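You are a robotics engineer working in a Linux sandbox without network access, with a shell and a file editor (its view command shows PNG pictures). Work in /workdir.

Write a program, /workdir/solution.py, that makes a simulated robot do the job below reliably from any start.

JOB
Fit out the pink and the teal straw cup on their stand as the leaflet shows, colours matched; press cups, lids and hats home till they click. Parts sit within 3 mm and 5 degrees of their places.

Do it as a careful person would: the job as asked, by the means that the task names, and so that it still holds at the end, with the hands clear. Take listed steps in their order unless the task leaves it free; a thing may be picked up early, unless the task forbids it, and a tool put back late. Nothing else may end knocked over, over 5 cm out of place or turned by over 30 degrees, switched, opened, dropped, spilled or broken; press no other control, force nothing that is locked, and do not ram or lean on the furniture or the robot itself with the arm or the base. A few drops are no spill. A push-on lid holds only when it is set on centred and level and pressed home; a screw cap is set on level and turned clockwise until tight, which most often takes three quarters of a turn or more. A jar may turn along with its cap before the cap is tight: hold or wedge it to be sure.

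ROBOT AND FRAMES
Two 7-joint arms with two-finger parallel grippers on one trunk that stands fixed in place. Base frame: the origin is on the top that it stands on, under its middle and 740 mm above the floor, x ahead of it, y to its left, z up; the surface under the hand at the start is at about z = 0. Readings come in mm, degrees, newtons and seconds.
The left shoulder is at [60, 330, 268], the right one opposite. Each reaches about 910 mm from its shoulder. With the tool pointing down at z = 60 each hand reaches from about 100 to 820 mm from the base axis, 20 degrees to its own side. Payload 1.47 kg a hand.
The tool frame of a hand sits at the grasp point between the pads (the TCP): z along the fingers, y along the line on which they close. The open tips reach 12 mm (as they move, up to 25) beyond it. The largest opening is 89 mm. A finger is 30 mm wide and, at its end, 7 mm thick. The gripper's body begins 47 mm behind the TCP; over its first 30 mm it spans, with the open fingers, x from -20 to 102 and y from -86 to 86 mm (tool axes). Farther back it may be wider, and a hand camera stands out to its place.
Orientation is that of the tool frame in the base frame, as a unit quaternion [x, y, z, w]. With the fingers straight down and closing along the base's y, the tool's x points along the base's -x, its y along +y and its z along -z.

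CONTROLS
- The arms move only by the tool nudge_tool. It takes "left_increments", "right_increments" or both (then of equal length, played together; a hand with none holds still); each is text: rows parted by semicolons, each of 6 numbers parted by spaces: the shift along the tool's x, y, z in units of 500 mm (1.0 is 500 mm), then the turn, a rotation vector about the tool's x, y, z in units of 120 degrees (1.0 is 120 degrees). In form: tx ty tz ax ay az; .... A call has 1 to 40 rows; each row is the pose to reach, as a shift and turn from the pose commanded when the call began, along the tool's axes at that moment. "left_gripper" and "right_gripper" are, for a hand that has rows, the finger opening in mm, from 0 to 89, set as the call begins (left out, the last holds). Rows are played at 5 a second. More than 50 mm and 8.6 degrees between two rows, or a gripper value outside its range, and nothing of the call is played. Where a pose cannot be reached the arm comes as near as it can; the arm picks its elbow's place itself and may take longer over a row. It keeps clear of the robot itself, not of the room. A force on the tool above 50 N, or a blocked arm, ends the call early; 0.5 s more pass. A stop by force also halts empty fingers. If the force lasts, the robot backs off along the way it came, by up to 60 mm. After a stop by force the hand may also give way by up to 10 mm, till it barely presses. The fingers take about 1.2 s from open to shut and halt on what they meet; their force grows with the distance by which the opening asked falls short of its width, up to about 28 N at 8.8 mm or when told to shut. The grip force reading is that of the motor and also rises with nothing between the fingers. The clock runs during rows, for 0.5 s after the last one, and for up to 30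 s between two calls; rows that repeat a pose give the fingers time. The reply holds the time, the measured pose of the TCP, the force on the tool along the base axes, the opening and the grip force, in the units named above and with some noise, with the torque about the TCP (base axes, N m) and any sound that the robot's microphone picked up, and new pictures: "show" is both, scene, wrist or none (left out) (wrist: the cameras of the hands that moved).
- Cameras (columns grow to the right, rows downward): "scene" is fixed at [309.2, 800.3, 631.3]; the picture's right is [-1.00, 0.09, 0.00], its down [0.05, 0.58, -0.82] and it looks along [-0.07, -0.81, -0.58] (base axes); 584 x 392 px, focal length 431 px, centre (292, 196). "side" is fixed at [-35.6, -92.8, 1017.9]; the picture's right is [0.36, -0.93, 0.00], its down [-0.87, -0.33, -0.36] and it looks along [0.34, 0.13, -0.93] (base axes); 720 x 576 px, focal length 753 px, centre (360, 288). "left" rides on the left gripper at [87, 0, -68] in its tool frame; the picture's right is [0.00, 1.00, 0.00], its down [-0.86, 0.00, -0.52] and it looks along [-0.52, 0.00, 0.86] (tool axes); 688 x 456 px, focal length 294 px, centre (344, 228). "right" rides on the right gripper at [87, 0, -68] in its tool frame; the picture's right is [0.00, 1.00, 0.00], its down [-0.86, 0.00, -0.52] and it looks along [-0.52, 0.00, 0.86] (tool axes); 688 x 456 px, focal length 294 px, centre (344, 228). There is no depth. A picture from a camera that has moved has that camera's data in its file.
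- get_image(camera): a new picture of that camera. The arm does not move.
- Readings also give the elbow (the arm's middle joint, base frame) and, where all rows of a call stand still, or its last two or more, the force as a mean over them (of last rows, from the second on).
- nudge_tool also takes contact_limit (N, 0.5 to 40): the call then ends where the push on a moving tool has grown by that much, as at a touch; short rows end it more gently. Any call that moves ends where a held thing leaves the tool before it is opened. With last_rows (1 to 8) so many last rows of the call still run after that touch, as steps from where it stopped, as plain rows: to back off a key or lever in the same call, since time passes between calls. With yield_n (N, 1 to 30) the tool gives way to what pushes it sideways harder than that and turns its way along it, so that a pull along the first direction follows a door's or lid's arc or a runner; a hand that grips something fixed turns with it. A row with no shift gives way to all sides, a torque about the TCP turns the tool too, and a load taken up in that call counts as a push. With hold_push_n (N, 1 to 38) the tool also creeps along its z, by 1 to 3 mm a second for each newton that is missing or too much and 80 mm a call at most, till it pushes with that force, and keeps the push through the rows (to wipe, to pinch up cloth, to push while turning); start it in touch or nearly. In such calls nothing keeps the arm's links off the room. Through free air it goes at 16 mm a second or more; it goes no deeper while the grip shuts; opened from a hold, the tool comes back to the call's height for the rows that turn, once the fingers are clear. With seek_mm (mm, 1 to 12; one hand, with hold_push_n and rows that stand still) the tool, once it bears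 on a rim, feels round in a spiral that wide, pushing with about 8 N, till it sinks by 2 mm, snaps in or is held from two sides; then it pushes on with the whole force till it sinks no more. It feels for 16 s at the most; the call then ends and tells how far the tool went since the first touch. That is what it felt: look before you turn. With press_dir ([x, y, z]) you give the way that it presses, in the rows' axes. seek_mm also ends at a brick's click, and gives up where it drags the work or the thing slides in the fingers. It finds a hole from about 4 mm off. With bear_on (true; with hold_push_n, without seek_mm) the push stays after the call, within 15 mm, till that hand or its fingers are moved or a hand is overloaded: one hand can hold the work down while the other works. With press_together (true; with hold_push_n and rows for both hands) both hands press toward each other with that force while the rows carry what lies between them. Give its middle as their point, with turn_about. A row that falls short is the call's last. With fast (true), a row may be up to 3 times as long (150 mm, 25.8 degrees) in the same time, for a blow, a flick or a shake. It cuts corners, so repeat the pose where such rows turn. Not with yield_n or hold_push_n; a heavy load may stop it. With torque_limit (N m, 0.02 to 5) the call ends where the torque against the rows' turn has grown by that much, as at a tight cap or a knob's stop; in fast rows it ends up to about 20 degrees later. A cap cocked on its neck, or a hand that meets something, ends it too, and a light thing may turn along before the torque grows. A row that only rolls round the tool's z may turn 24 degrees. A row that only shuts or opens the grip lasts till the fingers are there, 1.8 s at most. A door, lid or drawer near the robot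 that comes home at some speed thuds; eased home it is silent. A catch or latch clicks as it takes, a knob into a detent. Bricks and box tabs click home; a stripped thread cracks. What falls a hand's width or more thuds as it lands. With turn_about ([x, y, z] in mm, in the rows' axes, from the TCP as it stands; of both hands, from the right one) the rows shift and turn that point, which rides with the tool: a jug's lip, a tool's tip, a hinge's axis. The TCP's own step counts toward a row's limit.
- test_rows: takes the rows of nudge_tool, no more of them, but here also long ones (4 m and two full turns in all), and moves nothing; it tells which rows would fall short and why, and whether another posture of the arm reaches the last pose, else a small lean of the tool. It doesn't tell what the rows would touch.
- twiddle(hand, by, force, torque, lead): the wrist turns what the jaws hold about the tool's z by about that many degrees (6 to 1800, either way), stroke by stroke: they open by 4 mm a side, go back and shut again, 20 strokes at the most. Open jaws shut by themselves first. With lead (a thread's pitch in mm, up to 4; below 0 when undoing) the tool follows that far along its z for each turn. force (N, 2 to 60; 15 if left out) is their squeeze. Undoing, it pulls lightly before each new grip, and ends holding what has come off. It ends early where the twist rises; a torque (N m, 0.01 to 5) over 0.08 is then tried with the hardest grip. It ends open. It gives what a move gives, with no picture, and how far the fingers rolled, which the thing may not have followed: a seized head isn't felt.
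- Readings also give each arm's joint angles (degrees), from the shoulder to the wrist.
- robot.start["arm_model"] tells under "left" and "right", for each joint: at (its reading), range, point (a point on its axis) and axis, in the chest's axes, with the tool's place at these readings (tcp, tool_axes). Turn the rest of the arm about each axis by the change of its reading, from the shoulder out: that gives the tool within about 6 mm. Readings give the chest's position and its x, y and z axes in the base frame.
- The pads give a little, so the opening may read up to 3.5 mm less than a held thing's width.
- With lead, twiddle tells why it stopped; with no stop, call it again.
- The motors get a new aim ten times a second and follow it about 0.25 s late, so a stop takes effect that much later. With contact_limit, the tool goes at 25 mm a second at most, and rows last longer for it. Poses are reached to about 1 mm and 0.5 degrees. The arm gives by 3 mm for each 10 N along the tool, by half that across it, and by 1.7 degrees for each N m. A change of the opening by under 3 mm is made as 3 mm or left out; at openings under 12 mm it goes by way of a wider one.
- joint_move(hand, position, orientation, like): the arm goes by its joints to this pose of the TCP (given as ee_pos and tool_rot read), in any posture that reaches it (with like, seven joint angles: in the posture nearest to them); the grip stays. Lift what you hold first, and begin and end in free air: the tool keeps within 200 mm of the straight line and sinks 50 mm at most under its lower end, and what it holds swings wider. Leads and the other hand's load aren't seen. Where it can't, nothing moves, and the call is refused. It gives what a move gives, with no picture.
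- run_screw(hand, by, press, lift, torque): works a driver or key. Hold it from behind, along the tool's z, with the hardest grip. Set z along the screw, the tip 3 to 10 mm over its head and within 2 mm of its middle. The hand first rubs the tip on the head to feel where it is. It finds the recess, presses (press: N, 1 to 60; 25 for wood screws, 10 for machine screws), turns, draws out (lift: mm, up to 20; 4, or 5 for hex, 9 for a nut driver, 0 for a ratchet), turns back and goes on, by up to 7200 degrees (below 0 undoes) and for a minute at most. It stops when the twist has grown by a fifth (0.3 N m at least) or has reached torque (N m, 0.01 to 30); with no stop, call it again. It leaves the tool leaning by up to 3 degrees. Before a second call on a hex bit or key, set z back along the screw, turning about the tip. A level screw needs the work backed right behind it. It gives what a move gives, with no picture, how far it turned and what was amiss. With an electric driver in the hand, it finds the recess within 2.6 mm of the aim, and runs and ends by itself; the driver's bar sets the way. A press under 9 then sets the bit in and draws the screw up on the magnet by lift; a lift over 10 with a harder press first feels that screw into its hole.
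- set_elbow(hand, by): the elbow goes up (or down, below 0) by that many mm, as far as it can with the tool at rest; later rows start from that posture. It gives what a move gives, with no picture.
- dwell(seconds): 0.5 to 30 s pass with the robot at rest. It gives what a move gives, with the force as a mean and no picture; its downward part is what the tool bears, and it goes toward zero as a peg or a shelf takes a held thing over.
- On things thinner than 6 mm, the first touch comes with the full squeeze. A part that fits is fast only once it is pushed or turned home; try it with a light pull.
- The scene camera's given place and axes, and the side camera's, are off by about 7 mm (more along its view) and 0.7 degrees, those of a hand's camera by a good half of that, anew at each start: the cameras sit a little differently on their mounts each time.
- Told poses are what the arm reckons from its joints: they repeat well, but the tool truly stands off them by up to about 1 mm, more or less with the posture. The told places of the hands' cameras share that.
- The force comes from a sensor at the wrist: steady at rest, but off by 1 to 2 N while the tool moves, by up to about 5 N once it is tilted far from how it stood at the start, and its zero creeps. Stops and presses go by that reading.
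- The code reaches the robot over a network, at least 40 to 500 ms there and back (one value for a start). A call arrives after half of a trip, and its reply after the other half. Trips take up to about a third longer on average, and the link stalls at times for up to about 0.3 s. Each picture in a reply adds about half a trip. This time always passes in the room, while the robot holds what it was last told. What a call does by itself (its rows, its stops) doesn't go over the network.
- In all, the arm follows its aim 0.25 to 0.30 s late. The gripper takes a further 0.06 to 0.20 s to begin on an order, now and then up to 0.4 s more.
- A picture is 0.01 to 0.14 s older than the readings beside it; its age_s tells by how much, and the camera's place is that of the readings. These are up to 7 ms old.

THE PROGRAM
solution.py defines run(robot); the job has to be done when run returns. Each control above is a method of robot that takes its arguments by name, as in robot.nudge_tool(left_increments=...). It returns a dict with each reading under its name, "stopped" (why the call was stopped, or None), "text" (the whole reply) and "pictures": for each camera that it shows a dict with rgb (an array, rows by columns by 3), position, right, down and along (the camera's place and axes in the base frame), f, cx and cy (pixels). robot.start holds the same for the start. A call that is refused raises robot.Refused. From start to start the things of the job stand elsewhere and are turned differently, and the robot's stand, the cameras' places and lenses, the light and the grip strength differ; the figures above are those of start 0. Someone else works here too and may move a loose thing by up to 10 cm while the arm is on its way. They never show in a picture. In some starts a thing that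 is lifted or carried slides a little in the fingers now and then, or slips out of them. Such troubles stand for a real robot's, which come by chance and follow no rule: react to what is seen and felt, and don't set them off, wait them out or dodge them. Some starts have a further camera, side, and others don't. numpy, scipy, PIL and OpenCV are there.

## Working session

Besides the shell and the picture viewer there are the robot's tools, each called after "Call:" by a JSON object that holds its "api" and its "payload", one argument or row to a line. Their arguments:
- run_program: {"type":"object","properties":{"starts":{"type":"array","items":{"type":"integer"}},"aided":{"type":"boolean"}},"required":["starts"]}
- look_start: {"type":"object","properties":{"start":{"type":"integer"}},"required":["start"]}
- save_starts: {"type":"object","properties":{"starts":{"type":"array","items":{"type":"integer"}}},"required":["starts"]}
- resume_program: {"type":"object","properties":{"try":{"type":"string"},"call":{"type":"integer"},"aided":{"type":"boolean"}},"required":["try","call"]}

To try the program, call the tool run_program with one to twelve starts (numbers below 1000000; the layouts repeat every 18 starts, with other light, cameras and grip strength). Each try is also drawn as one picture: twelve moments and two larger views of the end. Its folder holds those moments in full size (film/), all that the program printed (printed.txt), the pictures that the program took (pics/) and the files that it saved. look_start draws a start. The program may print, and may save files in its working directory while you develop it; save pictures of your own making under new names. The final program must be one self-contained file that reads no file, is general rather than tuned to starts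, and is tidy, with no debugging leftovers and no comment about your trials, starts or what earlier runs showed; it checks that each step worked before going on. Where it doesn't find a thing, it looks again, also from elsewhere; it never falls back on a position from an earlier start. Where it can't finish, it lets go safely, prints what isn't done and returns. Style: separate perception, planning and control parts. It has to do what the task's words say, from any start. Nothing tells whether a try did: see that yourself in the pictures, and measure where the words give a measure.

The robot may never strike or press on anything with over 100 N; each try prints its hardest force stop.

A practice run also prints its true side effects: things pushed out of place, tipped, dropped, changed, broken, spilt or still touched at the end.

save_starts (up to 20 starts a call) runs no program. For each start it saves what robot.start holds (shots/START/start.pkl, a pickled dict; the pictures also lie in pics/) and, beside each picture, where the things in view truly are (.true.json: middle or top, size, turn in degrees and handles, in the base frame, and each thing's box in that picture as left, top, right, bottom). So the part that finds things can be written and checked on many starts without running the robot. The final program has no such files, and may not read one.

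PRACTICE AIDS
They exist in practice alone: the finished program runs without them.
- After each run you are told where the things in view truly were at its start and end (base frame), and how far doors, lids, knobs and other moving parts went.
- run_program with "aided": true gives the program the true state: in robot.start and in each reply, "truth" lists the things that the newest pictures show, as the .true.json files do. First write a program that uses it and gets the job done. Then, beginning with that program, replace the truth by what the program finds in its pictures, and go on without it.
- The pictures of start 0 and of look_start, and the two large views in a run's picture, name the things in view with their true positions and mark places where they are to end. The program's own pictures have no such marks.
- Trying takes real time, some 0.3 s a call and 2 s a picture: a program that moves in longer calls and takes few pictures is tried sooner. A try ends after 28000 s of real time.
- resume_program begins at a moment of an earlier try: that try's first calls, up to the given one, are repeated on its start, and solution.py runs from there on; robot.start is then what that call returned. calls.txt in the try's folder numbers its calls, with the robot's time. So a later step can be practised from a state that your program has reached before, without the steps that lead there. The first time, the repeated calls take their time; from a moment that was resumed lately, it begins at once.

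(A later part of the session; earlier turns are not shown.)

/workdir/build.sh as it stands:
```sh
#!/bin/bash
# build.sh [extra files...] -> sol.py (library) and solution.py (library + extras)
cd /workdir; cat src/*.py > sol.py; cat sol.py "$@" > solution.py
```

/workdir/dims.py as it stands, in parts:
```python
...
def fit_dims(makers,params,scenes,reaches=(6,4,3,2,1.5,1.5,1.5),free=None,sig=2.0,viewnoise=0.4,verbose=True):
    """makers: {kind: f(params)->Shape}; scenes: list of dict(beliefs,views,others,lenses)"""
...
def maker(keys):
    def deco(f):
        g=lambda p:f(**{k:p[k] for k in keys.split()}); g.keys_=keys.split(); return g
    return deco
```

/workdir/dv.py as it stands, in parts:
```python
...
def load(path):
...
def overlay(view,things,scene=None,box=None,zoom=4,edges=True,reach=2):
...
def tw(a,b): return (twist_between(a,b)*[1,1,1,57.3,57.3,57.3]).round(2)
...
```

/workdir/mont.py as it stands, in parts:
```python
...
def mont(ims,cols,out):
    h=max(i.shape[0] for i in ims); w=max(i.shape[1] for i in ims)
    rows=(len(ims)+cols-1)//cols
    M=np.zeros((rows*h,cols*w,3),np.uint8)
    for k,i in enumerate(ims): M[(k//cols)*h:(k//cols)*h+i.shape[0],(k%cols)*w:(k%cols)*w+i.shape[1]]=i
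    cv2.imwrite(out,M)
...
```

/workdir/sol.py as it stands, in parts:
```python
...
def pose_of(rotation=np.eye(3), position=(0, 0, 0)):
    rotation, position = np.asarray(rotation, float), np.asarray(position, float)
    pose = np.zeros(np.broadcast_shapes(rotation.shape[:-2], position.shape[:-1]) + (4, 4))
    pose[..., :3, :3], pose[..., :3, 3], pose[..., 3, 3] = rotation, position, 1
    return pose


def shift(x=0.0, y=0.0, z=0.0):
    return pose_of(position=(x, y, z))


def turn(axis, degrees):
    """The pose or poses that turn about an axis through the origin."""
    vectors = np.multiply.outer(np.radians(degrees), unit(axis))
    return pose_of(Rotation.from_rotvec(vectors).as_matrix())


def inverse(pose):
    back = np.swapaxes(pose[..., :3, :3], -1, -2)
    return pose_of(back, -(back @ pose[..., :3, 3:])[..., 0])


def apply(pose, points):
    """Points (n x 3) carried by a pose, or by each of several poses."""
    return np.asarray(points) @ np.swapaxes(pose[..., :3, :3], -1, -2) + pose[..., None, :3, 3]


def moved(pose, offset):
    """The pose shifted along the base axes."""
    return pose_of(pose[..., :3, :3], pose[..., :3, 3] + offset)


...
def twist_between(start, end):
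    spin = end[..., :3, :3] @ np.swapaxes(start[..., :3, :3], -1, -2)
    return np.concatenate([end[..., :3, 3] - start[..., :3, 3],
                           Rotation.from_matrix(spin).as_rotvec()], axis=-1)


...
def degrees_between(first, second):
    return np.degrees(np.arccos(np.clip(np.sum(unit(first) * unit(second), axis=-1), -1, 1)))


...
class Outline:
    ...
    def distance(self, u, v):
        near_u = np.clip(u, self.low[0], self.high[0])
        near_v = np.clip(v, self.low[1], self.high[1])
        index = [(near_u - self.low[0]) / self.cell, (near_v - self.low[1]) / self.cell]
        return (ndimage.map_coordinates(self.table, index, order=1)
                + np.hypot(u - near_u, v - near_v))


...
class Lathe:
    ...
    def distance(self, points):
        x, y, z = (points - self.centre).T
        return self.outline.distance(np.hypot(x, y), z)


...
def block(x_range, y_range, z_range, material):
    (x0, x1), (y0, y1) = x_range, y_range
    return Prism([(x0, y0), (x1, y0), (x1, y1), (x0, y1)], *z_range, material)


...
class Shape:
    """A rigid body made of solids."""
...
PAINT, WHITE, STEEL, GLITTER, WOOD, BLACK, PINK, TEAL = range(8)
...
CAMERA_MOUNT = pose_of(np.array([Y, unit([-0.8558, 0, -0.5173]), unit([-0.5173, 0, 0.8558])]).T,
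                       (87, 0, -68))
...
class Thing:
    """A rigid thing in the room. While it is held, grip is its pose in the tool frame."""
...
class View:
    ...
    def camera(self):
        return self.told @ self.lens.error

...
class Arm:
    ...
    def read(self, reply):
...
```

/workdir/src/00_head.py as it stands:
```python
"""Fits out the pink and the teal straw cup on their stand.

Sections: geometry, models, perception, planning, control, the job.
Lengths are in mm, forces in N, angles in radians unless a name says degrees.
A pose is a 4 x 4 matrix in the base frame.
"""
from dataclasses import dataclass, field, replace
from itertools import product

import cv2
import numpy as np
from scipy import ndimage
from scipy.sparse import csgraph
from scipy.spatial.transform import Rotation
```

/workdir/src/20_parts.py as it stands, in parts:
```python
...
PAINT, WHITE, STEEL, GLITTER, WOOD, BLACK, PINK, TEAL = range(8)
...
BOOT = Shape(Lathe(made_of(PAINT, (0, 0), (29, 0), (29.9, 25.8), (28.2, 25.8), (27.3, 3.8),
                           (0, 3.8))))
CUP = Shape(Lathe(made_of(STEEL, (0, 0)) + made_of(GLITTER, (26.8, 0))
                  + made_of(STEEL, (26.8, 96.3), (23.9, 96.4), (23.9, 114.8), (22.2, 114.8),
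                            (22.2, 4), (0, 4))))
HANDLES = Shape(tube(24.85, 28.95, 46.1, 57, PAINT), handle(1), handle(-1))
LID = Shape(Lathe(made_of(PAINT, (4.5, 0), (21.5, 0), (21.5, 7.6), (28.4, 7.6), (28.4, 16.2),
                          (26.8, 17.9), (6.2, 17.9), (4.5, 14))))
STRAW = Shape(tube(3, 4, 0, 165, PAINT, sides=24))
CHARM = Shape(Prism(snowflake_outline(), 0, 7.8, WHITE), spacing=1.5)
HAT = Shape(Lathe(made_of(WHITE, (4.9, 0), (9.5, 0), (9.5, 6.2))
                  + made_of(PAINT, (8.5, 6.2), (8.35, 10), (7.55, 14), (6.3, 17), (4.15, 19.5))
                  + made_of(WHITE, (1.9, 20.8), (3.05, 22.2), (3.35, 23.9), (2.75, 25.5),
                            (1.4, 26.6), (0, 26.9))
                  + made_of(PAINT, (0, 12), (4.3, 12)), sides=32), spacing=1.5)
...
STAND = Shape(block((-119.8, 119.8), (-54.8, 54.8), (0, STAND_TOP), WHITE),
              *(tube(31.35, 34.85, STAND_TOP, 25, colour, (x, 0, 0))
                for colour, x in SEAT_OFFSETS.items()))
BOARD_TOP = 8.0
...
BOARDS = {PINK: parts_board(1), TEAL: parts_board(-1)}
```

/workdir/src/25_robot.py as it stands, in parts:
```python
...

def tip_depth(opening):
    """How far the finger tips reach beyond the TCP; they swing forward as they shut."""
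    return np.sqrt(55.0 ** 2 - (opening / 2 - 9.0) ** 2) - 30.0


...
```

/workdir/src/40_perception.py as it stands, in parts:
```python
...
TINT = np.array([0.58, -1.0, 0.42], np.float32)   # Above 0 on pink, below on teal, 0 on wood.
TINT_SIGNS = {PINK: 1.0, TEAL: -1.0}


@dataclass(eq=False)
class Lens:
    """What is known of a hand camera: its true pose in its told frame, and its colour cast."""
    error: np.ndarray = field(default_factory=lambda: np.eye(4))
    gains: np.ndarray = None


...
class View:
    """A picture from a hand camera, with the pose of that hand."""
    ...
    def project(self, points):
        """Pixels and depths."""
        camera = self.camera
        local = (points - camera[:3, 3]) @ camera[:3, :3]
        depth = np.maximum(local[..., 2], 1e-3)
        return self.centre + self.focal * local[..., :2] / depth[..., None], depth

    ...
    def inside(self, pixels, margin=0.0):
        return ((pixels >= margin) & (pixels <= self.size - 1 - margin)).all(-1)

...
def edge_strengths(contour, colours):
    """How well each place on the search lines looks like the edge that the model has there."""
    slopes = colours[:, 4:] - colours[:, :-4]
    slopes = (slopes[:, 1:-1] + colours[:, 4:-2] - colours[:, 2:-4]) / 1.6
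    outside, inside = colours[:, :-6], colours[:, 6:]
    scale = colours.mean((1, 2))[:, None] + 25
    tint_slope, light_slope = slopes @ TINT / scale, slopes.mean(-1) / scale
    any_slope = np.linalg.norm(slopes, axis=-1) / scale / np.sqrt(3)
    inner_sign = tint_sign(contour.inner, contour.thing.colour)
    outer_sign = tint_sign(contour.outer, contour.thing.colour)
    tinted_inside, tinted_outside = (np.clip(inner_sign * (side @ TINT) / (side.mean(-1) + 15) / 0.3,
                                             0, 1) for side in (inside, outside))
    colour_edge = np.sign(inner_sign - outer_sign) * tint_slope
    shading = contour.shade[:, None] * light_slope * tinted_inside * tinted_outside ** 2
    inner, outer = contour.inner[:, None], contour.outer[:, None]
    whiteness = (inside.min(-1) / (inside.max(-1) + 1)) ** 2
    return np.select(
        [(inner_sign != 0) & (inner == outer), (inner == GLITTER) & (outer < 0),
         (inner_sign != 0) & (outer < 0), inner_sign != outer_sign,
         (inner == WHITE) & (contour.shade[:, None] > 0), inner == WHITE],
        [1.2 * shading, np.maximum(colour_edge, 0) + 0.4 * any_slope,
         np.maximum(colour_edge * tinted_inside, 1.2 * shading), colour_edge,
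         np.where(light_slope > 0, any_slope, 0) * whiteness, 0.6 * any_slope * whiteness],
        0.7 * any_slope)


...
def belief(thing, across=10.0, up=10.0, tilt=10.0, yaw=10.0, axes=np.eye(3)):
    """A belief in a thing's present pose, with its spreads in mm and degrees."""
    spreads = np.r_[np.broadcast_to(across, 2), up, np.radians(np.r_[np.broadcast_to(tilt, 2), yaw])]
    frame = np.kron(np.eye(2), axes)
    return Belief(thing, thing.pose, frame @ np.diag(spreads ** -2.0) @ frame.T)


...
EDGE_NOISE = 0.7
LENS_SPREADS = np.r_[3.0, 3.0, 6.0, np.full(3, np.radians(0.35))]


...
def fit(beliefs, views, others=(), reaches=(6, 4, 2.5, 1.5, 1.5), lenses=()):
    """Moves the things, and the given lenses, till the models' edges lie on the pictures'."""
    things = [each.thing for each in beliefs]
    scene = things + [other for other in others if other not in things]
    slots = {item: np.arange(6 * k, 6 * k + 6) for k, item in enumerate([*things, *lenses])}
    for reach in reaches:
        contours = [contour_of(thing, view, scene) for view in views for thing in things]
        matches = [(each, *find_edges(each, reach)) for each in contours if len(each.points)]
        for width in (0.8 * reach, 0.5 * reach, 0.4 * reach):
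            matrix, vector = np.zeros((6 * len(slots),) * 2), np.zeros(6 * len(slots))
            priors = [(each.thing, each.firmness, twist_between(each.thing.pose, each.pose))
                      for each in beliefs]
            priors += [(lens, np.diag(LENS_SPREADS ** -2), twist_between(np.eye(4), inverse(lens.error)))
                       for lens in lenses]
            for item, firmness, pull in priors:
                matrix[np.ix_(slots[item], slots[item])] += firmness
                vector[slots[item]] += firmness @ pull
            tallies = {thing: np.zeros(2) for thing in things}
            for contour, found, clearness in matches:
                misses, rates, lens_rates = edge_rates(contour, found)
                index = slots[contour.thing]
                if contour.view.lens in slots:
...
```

View /workdir/v/b.png

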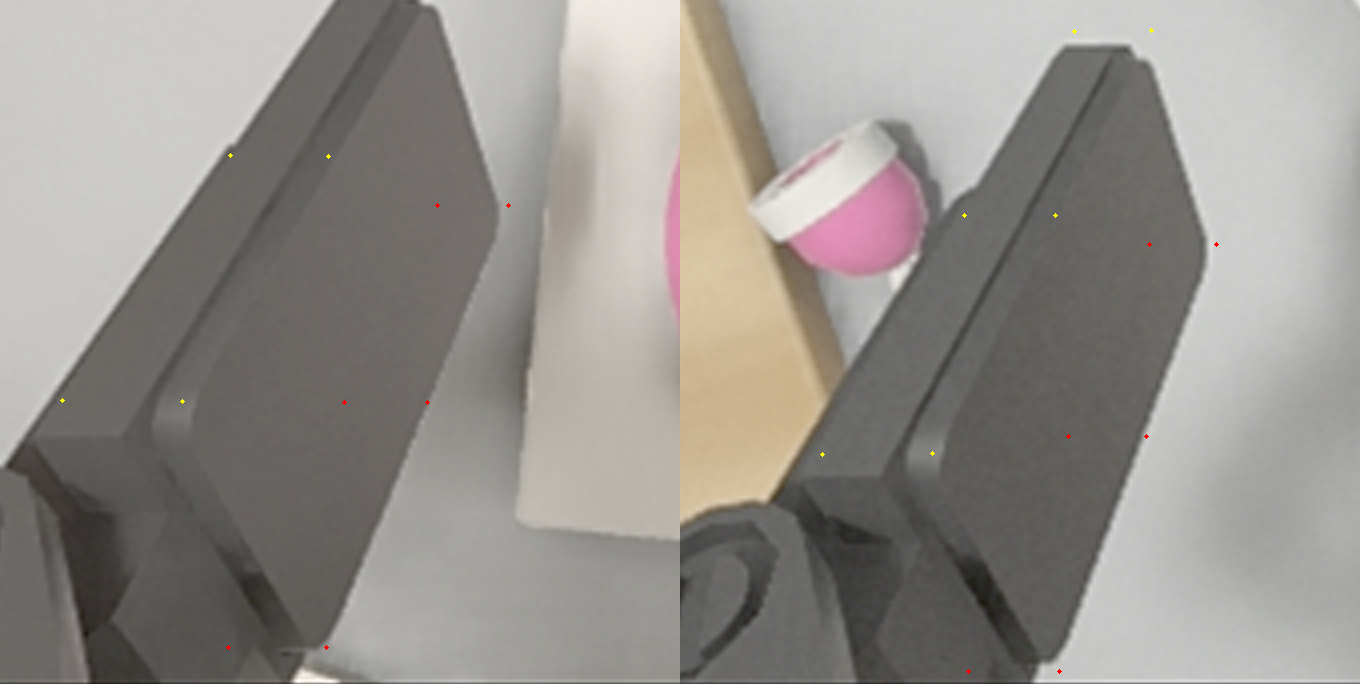

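```bash
cd /workdir && python3 - <<'E'
s=open('/workdir/src/40_perception.py').read()
s=s.replace("""         (inner == WHITE) & (contour.shade[:, None] > 0), inner == WHITE],""","""         (inner == WHITE) & (contour.shade[:, None] > 0), inner == WHITE, inner == BLACK],""")
s=s.replace("""0.6 * any_slope * whiteness],""","""0.6 * any_slope * whiteness,
         -light_slope * (outer < 0) * (inside.max(-1) < 75)],""")
open('/workdir/src/40_perception.py','w').write(s)
E
./build.sh; cat > t2.py <<'E'
from dims import *
import copy
@maker('pa py pt qa qy qt')
def fing(pa,py,pt,qa,qy,qt):
    return Shape(*[b for s in (1,-1) for b in (block((-pa,pa),sorted((s*py,s*46.5)),(-22,pt),BLACK),block((-qa,qa),sorted((s*46.5,s*qy)),(-7,qt),BLACK))],spacing=1.01)
sc=[]
for path in ['007_start20','007_start22','007_start33','008_start10']:
    st,V,T,L=load(f'runs/{path}/log.pkl')
    things=[x for x in map(from_truth,T) if x]
    S=[t for t in things if t.name=='stand'][0]
    B=[belief(S,5,0.02,0.01,5)]; V=V[:33]
    r=fit(B,V,things,reaches=(16,12,10,8,6,4,2.5,1.5,1.5),lenses=list(L.values()))
    for side,l in L.items():
        vs=[v for v in V if v.side==side][1:4]
        vs=[copy.copy(v) for v in vs]
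        for v in vs: v.fingers=v.fingers[:0]; v.told=CAMERA_MOUNT; v.tool=np.eye(4)
        sc.append(dict(beliefs=[belief(Thing('f',None,np.eye(4)),0.005,0.005,0.001,0.001)],views=vs,others=[],lenses=[]))
p=fit_dims(dict(f=fing),dict(pa=14,py=44.4,pt=12.2,qa=15,qy=51.4,qt=10.5),sc,reaches=(6,5,4,3,2,2),viewnoise=0.5,sig=0.7)
for s in sc:
    v=s['views'][0]; print(tw(np.eye(4),v.lens.error),[tw(v.told0,v.told)[:3] for v in s['views']])
mont([overlay(s['views'][0],[s['beliefs'][0].thing],None,(100,270,588,456),2) for s in sc[:4]],1,'v/b.png')
E
python3 t2.py
```

```text
n 4819 mad px 0.145 {'pa': '14.67±0.03', 'py': '44.00±0.03', 'pt': '9.73±0.05', 'qa': '14.99±0.08', 'qy': '51.18±0.05', 'qt': '9.20±0.07'}
[-1.4  -3.87  4.61  0.05  0.14  0.11] [array([-2.79,  0.05,  0.57]), array([-2.79,  0.06,  0.57]), array([-2.8 ,  0.04,  0.59])]
[ 1.51 -0.81  5.87  0.08  0.12  0.22] [array([-1.54,  0.1 , -0.56]), array([-1.57,  0.12, -0.58]), array([-1.57,  0.1 , -0.56])]
[-5.03 -4.77  5.86 -0.35 -0.01 -0.13] [array([-1.94,  0.15,  0.95]), array([-1.94,  0.15,  0.96]), array([-1.92,  0.14,  0.94])]
[-2.23  0.31  4.62  0.21 -0.1  -0.16] [array([-1.81,  0.17,  0.61]), array([-1.79,  0.17,  0.59]), array([-1.81,  0.15,  0.59])]
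[-1.58  0.31  2.65 -0.45  0.07 -0.3 ] [array([-2.09,  0.03,  1.03]), array([-2.08,  0.05,  1.01]), array([-2.09,  0.03,  1.05])]
[-0.33 -3.8  -9.44 -0.02 -0.06  0.01] [array([-1.69, -0.3 ,  0.59]), array([-1.69, -0.32,  0.56]), array([-1.68, -0.32,  0.56])]
[ 1.48  4.19  3.93  0.45  0.06 -0.1 ] [array([-0.87, -0.09,  1.17]), array([-0.85, -0.1 ,  1.16]), array([-0.84, -0.1 ,  1.18])]
[ 1.85 -2.76 -1.94  0.07 -0.1   0.42] [array([-1.12,  0.13,  0.54]), array([-1.14,  0.12,  0.58]), array([-1.15,  0.12,  0.51])]
```

View /workdir/v/b.png

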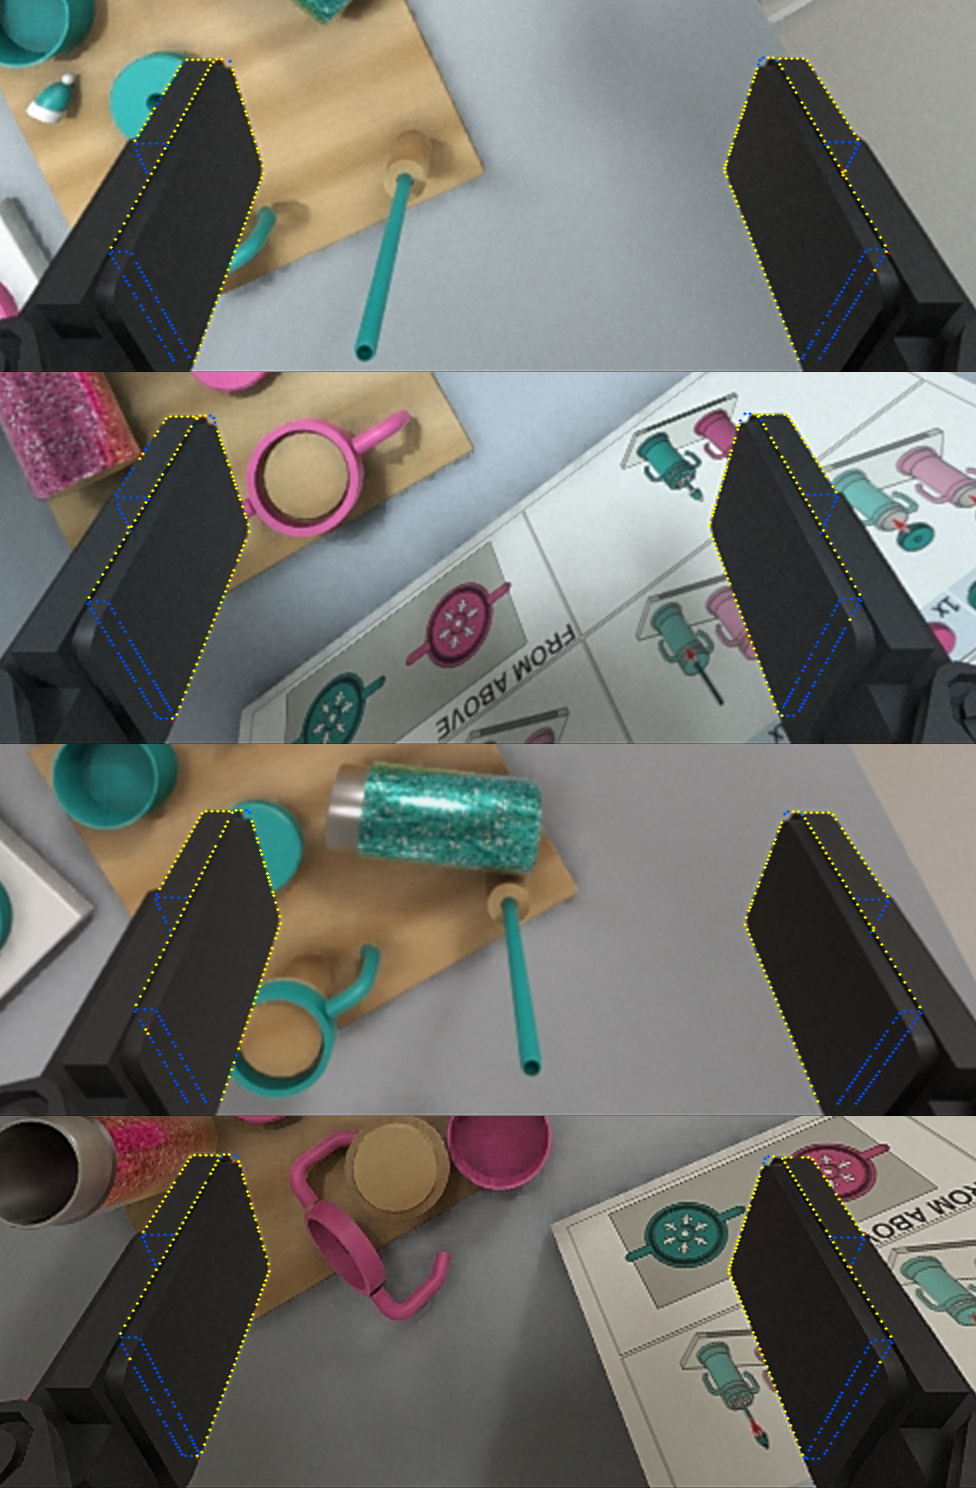

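```bash
cd /workdir && cat > t2.py <<'E'
from dims import *
import copy
def fing(pa=14.67,py=44.4,pt=11,qa=15,qy=51.6,qt=10.4):
    return Shape(*[b for s in (1,-1) for b in (block((-pa,pa),sorted((s*py,s*46.5)),(-22,pt),BLACK),block((-qa,qa),sorted((s*46.5,s*qy)),(-7,qt),BLACK))],spacing=1.01)
F=fing()
for path in ['007_start20','007_start22','007_start33','008_start10']:
  for mode in (1,0):
    st,V,T,L=load(f'runs/{path}/log.pkl')
    if path[2]=='7' and mode==1: continue
    if mode==0:
        for v,l in zip(V,pickle.load(open(f'runs/{path}/log.pkl','rb'))[1]): p=l[2]; v.told=pose_of(Rotation.from_matrix(np.array([p['right'],p['down'],p['along']]).T).as_matrix(),p['position'])
    things=[x for x in map(from_truth,T) if x]
    S=[t for t in things if t.name=='stand'][0]; P0=S.pose
    for side,l in L.items():
        vs=[v for v in V if v.side==side]; S.pose=P0
        if path[2]=='7': vs=[v for v in vs if v.camera[2,3]<330]
        B=[belief(S,5,0.02,0.01,5)]
        r=fit(B,vs,things,reaches=(16,12,10,8,6,4,2.5,1.5,1.5),lenses=[l])
        v=copy.copy(vs[0]); v.fingers=v.fingers[:0]; v.told=CAMERA_MOUNT; v.tool=np.eye(4); f=Thing('f',F,np.eye(4))
        fit([belief(f,3,3,0.01,0.01)],[v],reaches=(8,6,4,2,2))
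        print(path,mode,side,len(vs),round(r[0].support,2),'stand',tw(P0,S.pose)[[0,1,2,5]],'lens',tw(np.eye(4),l.error),'fingers',f.pose[:3,3].round(2))
E
python3 t2.py
```

```text
007_start20 0 left 5 0.8 stand [ 1.39 -1.17 -0.    0.91] lens [-1.12 -2.47  4.79  0.25 -0.02 -0.3 ] fingers [ 1.47  0.25 -1.41]
007_start20 0 right 5 0.77 stand [ 0.2  -0.54  0.01  1.34] lens [ 0.51 -0.69  6.    0.13  0.42 -0.57] fingers [1.35 0.18 0.13]
007_start22 0 left 5 0.79 stand [ 0.42  1.05 -0.01  0.62] lens [-5.3  -4.77  6.03 -0.36  0.08 -0.34] fingers [ 1.44 -0.13 -1.47]
007_start22 0 right 5 0.79 stand [ 0.72 -0.08 -0.    0.57] lens [-2.43 -0.02  4.91  0.11 -0.07 -0.29] fingers [ 1.32 -0.17 -0.88]
007_start33 0 left 5 0.79 stand [ 0.55  0.15 -0.   -0.89] lens [-0.45  0.74  2.62 -0.36 -0.24  0.38] fingers [ 1.61  0.04 -1.72]
007_start33 0 right 5 0.81 stand [ 0.49 -0.61  0.   -0.86] lens [ 0.3  -4.31 -9.39 -0.13 -0.26  0.72] fingers [ 1.69 -0.08 -1.28]
008_start10 1 left 27 0.56 stand [ 0.38  0.33 -0.07  0.5 ] lens [ 1.41  4.01  3.64  0.43  0.1  -0.19] fingers [ 0.72  0.09 -1.97]
008_start10 1 right 26 0.67 stand [-0.2   0.34 -0.06  0.55] lens [ 1.85 -2.77 -2.12  0.06 -0.11  0.35] fingers [ 0.75 -0.   -1.32]
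008_start10 0 left 27 0.57 stand [ 1.25  0.54 -0.05  0.47] lens [ 1.31  3.8   3.03  0.42  0.13 -0.2 ] fingers [ 1.21  0.07 -2.4 ]
008_start10 0 right 26 0.69 stand [-0.42 -0.24  0.02  0.43] lens [ 2.18 -3.35 -2.01  0.04 -0.17  0.41] fingers [ 1.19  0.14 -0.95]
```

```bash
cd /workdir && python3 - <<'E'
s=open('/workdir/src/25_robot.py').read()
s=s.replace('''

def tip_depth(opening):''','''
OPEN_FINGER_TIPS = Shape(*(block(x_range, sorted(side * np.array(y_range)), z_range, BLACK)
                           for side in (1, -1) for x_range, y_range, z_range in
                           [((-13.9, 15.5), (44.4, 46.5), (-22, 9.5)),
                            ((-14.2, 15.8), (46.5, 51.6), (-7, 8.9))]), spacing=1.0)


def tip_depth(opening):''')
open('/workdir/src/25_robot.py','w').write(s)

s=open('/workdir/src/40_perception.py').read()
s=s.replace('''    error: np.ndarray = field(default_factory=lambda: np.eye(4))
    gains''','''    error: np.ndarray = field(default_factory=lambda: np.eye(4))
    firmness: np.ndarray = field(default_factory=lambda: np.diag(LENS_SPREADS ** -2))
    gains''')
s=s.replace("LENS_SPREADS = np.r_[3.0, 3.0, 6.0, np.full(3, np.radians(0.35))]\n","")
s=s.replace("TINT_SIGNS = {PINK: 1.0, TEAL: -1.0}\n","TINT_SIGNS = {PINK: 1.0, TEAL: -1.0}\nLENS_SPREADS = np.r_[3.0, 3.0, 6.0, np.full(3, np.radians(0.35))]\n")
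s=s.replace('''    for reach in reaches:
        contours''','''    expected = [lens.error for lens in lenses]
    for reach in reaches:
        contours''')
s=s.replace('''            priors += [(lens, np.diag(LENS_SPREADS ** -2), twist_between(np.eye(4), inverse(lens.error)))
                       for lens in lenses]''','''            priors += [(lens, lens.firmness, twist_between(np.eye(4), inverse(lens.error) @ error))
                       for lens, error in zip(lenses, expected)]''')
open('/workdir/src/40_perception.py','w').write(s)

s=open('/workdir/src/20_parts.py').read()
s+='''
LEAFLET_LEAN = 62.0
LEAFLET = Shape(block((0, 300), (-210, 210), (-1, 0), WHITE), spacing=6.0)


@dataclass(eq=False)
class Kind:
    """A kind of thing: its shape, the tilts about x that it may rest at with the heights of
    its lowest point there, and the turn about its z after which it looks the same."""
    name: str
    shape: Shape
    rests: tuple
    period: float = 0.0


LOOSE = 4.0   # Between the table and the top of a board.
KINDS = {kind.name: kind for kind in (
    Kind('stand', STAND, ((0, 0),), 360),
    Kind('board', BOARDS[PINK], ((0, 0),), 90),
    Kind('boot', BOOT, ((0, LOOSE), (90, LOOSE), (180, LOOSE))),
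    Kind('cup', CUP, ((0, LOOSE), (90, LOOSE))),
    Kind('handles', HANDLES, ((0, 8), (58, LOOSE), (180, LOOSE)), 180),
    Kind('lid', LID, ((0, LOOSE), (180, LOOSE))),
    Kind('straw', STRAW, ((0, 8), (90, LOOSE))),
    Kind('charm', CHARM, ((0, 17), (0, LOOSE)), 60),
    Kind('hat', HAT, ((0, LOOSE), (70, LOOSE), (106, LOOSE))))}
'''
open('/workdir/src/20_parts.py','w').write(s)
E
cat > src/45_search.py <<'E'

# =====================================================================================
# Perception: finding things
# =====================================================================================

def ramp(values, zero, one):
    return np.clip((values - zero) / (one - zero), 0, 1)


def material_maps(view):
    """For each material, how surely each pixel shows it."""
    rgb = view.rgb
    light, pale = rgb.mean(2), rgb.min(2)
    tint = rgb @ TINT / (light + 15)
    neutral = ramp((rgb.max(2) - pale) / (light + 15), 0.32, 0.18)
    ground = cv2.morphologyEx(pale, cv2.MORPH_OPEN, np.ones((19, 19), np.uint8))
    return {PINK: ramp(tint, 0.12, 0.28), TEAL: ramp(tint, -0.1, -0.24),
            WHITE: neutral * ramp((pale - ground) / (ground + 20), 0.12, 0.3),
            WOOD: ramp((rgb[..., 0] - rgb[..., 2]) / (light + 15), 0.25, 0.42)
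            * ramp(np.abs(tint), 0.2, 0.1),
            STEEL: neutral * ramp(light / np.median(light), 0.75, 0.55)}


def covered(view, solids, grow=2):
    """The pixels that these solids, each given with its pose, cover."""
    mask = np.zeros(view.size[::-1], np.uint8)
    for solid, pose in solids:
        pixels, depth = view.project(apply(pose, solid.skin))
        for band in range(len(pixels) - 1):
            corners = pixels[band:band + 2][depth[band:band + 2] > 20]
            if len(corners) > 2:
                cv2.fillConvexPoly(mask, cv2.convexHull(np.round(corners).astype(np.int32)), 1)
    return cv2.dilate(mask, np.ones((2 * grow + 1,) * 2, np.uint8)) > 0


def finger_mask(view):
    mask = np.zeros(view.size[::-1], np.uint8)
    pixels, depth = view.project(view.fingers[:, :3])
    radii = (view.fingers[:, 3] + 2.5) * view.focal / depth
    for pixel, radius in zip(pixels[depth > 20], radii[depth > 20]):
        cv2.circle(mask, np.round(pixel).astype(int), int(radius * 1.15), 1, -1)
    return mask > 0


class Hull:
    """For cells of the room over the table, how well the views agree on a material there.
    What the known things cover in a picture counts neither for nor against."""

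    CELL = np.array([2.5, 2.5, 4.0])

    def __init__(self, views, known, low=(110, -640), high=(640, 680)):
        self.views, self.known = views, known
        self.low = np.array([*low, 2.0])
        self.counts = np.ceil((np.array([*high, 176.0]) - self.low) / self.CELL).astype(int)
        self.maps = [material_maps(view) for view in views]
        self.volumes = {}

    def volume(self, materials):
        """Indexed by z, y and x."""
        if materials not in self.volumes:
            sums = np.zeros((*self.counts[::-1], 2), np.float32)
            solids = [(solid, thing.pose) for thing in self.known for solid in thing.shape.solids
                      if not (thing.name == 'board' or thing.name == 'stand'
                              and solid.materials[0] == WHITE and materials != (WHITE,))]
            for view, maps in zip(self.views, self.maps):
                clear = ~(finger_mask(view) | covered(view, solids))
                layers = np.dstack([np.max([maps[each] for each in materials], 0) * clear, clear])
                for level, sheet in enumerate(sums):
                    sheet += self.laid_out(view, layers.astype(np.float32), level)
            share = sums[..., 0] / (sums[..., 1] + 1e-3)
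            self.volumes[materials] = share ** 3 * ramp(sums[..., 1], -0.6, min(len(self.views), 2.5))
        return self.volumes[materials]

    def laid_out(self, view, image, level):
        camera = view.camera
        plane = np.array([X * self.CELL[0], Y * self.CELL[1],
                          self.low + Z * level * self.CELL[2] - camera[:3, 3]]).T
        lens = np.array([[view.focal, 0, view.centre[0]], [0, view.focal, view.centre[1]], Z])
        mapping = lens @ camera[:3, :3].T @ plane
        sheet = cv2.warpPerspective(image, mapping, self.counts[:2],
                                    flags=cv2.INTER_LINEAR | cv2.WARP_INVERSE_MAP)
        depth = mapping[2, 0] * np.arange(self.counts[0]) + mapping[2, 2]
        return sheet * (depth + mapping[2, 1] * np.arange(self.counts[1])[:, None] > 40)[..., None]

    def match(self, template, pose, stride):
        """The best places for a template that stands at this pose over the origin: scores, poses."""
        steps = np.array([1, self.counts[0], self.counts[0] * self.counts[1]])
        cells = [np.round((apply(pose, points) - Z * self.low[2]) / self.CELL).astype(int)
                 for _, _, points in template]
        for part in cells:
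            part[:, 2] = np.clip(part[:, 2], 0, self.counts[2] - 1)
        volume = self.volume(template[0][0])
        places = []
        for x, y, z in cells[0][:3]:
            rows, columns = np.nonzero(volume[z] > 0.15)
            places.append((columns - x) // stride * stride + (rows - y) // stride * stride * steps[1])
        places = np.unique(np.concatenate(places))
        scores = sum(weight * self.volume(materials).take(places[:, None] + part @ steps,
                                                          mode='clip').mean(1)
                     for (materials, weight, _), part in zip(template, cells))
        found = []
        spots = np.c_[places % steps[1], places // steps[1], 0 * places] * self.CELL + self.low * [1, 1, 0]
        while len(found) < 3 and len(places) and scores.max() > 0.08:
            best = scores.argmax()
            found.append((scores[best], moved(pose, spots[best])))
            scores[np.linalg.norm(spots - spots[best], axis=1) < 15] = 0
        return found


@lru_cache(maxsize=None)
def template_of(kind, tilt, colour):
    """Sets of points in and beside a thing at rest: (materials, weight, points) for each."""
    shape, lean = kind.shape, turn(X, tilt)
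    random = np.random.default_rng(0)
    points = random.uniform(shape.low - 8, shape.high + 8, (30000, 3))
    distances = shape.distance(points)
    inside, beside = points[distances < -0.7], points[(distances > 3) & (distances < 7)]
    shadow = cKDTree(apply(lean, points[distances < 0])[:, :2])
    standing = apply(lean, beside)
    beside = beside[(shadow.query(standing[:, :2])[0] > 3.5)
                    & (standing[:, 2] > np.median(apply(lean, inside)[:, 2]) - 3)][:60]
    made = shape.edges.materials[cKDTree(shape.edges.point).query(inside)[1], 0]
    if kind.name == 'stand':
        return [((each,), 0.5, inside[made == each][:40]) for each in (PINK, TEAL)]
    if kind.name == 'board':
        rim = inside[(np.abs(inside[:, :2]).max(1) > 108) & (inside[:, 2] < BOARD_TOP)]
        outside = random.uniform(-140, 140, (600, 3)) * [1, 1, 0] + Z * BOARD_TOP
        return [((WOOD,), 1.0, rim[:70]),
                ((WOOD,), -1.0, outside[np.abs(outside).max(1) > 128][:70])]
    if kind.name == 'charm':
        return [((WHITE,), 1.0, inside[:60]), ((WHITE,), -0.7, beside)]
    if kind.name == 'cup':
        body = inside[inside[:, 2] < 95]
        if tilt == 0:
            mouth = random.uniform(-15, 15, (20, 3)) * [1, 1, 0] + Z * 110
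            return [((colour, STEEL), 0.6, body[:60] * [0.7, 0.7, 1]), ((STEEL,), 0.4, mouth),
                    ((colour, STEEL), -1.0, beside)]
        return [((colour,), 1.0, body[:80] * [0.85, 0.85, 1]), ((colour,), -0.7, beside),
                ((colour,), -0.3, inside[inside[:, 2] > 100][:20])]
    template = [((colour,), 1.0, inside[made == PAINT][:70]), ((colour,), -1.0, beside)]
    if kind.name == 'hat':
        template.append(((WHITE,), 0.7, inside[made == WHITE][:40]))
    return template


def rest_poses(kind, tilt, height):
    """The poses over the origin at which a thing rests with this tilt."""
    lean = turn(X, tilt)
    points = apply(lean, kind.shape.edges.point)
    middle = (points.min(0) + points.max(0)) / 2
    period = 360 if tilt % 180 else kind.period
    step = np.clip(np.degrees(5.0 / np.abs(points - middle)[:, :2].max()), 3, 20)
    count = max(1, int(np.ceil(period / step)))
    return (turn(Z, np.arange(count) * period / count)
            @ shift(-middle[0], -middle[1], height - points[:, 2].min()) @ lean)


def views_of(point, views, count):
    """The nearest views that show a point."""
    showing = [view for view in views if view.inside(view.project(point[None])[0], 10)[0]]
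    return sorted(showing, key=lambda view: np.linalg.norm(view.camera[:3, 3] - point))[:count]


def candidates(kind, colour, hull, count=6):
    """Likely poses of a thing, fitted to the pictures: a list of (merit, thing)."""
    matches = []
    for tilt, height in kind.rests:
        template = template_of(kind, tilt, colour)
        found = [match for pose in rest_poses(kind, tilt, height)
                 for match in hull.match(template, pose, 2 if kind.shape.reach > 60 else 1)]
        matches += sorted(found, key=lambda match: -match[0])[:40]
    matches.sort(key=lambda match: -match[0])
    chosen = []
    for score, pose in matches:
        alike = [other for _, other in chosen
                 if np.linalg.norm(apply(other, [kind.shape.middle]) - apply(pose, [kind.shape.middle])) < 15
                 and degrees_between(other[:3, 2], pose[:3, 2]) < 30]
        if len(alike) < (3 if kind.name == 'charm' else 1) and score > 0.4 * matches[0][0]:
            chosen.append((score, pose))
    results = []
    for score, pose in chosen[:count]:
        thing = Thing(kind.name, kind.shape, pose, colour)
        views = views_of(thing.middle, hull.views, 5)
        if views:
            result = fit([belief(thing, 4, 3, 6, 10)], views, hull.known, (5, 3.5, 2.5, 1.5))[0]
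            results.append((result.support * min(1, result.count / 40), thing, score))
    return sorted(results, key=lambda result: -result[0])


def calibrate_on_fingers(view):
    """Finds where a hand's camera sits from how it sees that hand's open fingers."""
    own = copy(view)
    own.fingers = view.fingers[:0]
    tips = Thing('fingers', OPEN_FINGER_TIPS, view.tool)
    found = fit([belief(tips, 0.2, 0.3, 0.05, 0.05)], [own], (), (30, 22, 15, 10, 6, 4, 2, 2),
                [view.lens])[0]
    return found.support
E
sed -i 's/^from dataclasses.*/from copy import copy\nfrom dataclasses import dataclass, field, replace\nfrom functools import lru_cache/; s/^from scipy.spatial.transform/from scipy.spatial import cKDTree\n&/' src/00_head.py
./build.sh; cat > t.py <<'E'
from dv import *
ims=[]
for i in range(18):
    s=pickle.load(open(f'shots/{i}/start.pkl','rb')); out=[]
    for h in ('left','right'):
        T=pose_of(Rotation.from_quat(s[h+'_tool_rot']).as_matrix(),s[h+'_ee_pos']); v=View(s['pictures'][h],Lens(),T,88.8)
        sup=calibrate_on_fingers(v); out+=[round(sup,2),tw(np.eye(4),v.lens.error)[:3],v.lens.gains.round(2)]
        m=material_maps(v); im=np.dstack([m[TEAL]*200+m[WHITE]*255+m[STEEL]*90,m[TEAL]*220+m[WHITE]*255+m[WOOD]*70,m[PINK]*255+m[WHITE]*255+m[WOOD]*100]).clip(0,255).astype(np.uint8)
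        im[finger_mask(v)]=(0,60,0)
        if i in(0,5,7,12,16,17) and h==('left','right')[i%2]: ims+=[cv2.resize(x,None,fx=.55,fy=.55,interpolation=cv2.INTER_AREA) for x in(s['pictures'][h]['rgb'][...,::-1],im)]
    print(i,*out)
mont(ims,4,'v/a.png')
E
python3 t.py
```

```text
0 0.38 [ 1.44 -1.23  4.48] [0.97 0.99 1.04] 0.43 [ 3.03 -4.1  -2.62] [0.97 0.99 1.05]
1 0.45 [ 1.86 -2.89  5.08] [0.95 0.98 1.08] 0.43 [-0.5  -2.19 -1.81] [1.   0.98 1.02]
2 0.43 [1.22 2.42 3.68] [1.02 0.99 0.99] 0.46 [-1.12 -2.08 -0.48] [0.98 1.   1.02]
3 0.42 [-0.18 -0.36  1.63] [0.92 1.   1.09] 0.41 [-1.18 -1.01  4.22] [0.96 1.   1.05]
4 0.47 [-0.94 -1.72  1.28] [0.97 0.98 1.05] 0.44 [ 0.59 -1.29 -1.4 ] [0.96 0.98 1.06]
5 0.17 [-0.03  2.78  6.03] [1.01 0.99 1.  ] 0.47 [0.63 0.66 4.12] [1.03 0.99 0.98]
6 0.42 [3.34 0.35 5.89] [0.9  1.   1.12] 0.3 [-1.14  0.58  9.97] [0.93 1.   1.09]
7 0.43 [-2.34 -0.    5.88] [0.92 1.01 1.08] 0.44 [0.24 2.32 8.39] [0.94 0.99 1.08]
8 0.45 [ 0.48 -3.1   0.67] [0.99 0.99 1.02] 0.38 [4.73 0.8  4.86] [0.97 0.98 1.05]
9 0.45 [-3.89 -0.99  3.62] [0.98 0.98 1.04] 0.44 [ 3.6  -0.13  1.91] [1.01 0.98 1.  ]
10 0.39 [0.94 1.36 8.61] [0.95 0.99 1.06] 0.44 [ 1.26 -5.18  2.43] [0.97 0.99 1.05]
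11 0.45 [ 1.55 -1.4   3.61] [0.99 0.98 1.04] 0.43 [-1.09  1.71 12.07] [1.   0.98 1.03]
12 0.46 [-1.87 -1.19  5.03] [1.   1.   0.99] 0.38 [-0.46 -1.03  5.76] [1. 1. 1.]
13 0.41 [5.01 2.42 6.62] [1.01 0.98 1.01] 0.3 [ 0.8  -1.85  6.02] [1.02 0.97 1.01]
14 0.26 [ 1.71 -1.89  1.34] [0.97 1.   1.03] 0.44 [3.6  2.57 1.95] [0.99 0.99 1.02]
15 0.39 [-3.78  2.45  7.35] [0.94 0.99 1.08] 0.43 [-4.91 -0.7   6.27] [0.96 0.98 1.07]
16 0.45 [-2.35  1.11  3.91] [1.   0.98 1.02] 0.37 [ 1.75 -4.48  0.53] [1.02 0.98 1.  ]
17 0.47 [-5.36 -1.51  4.02] [0.95 0.98 1.08] 0.44 [-0.28 -0.59 -3.77] [0.94 0.98 1.09]
```

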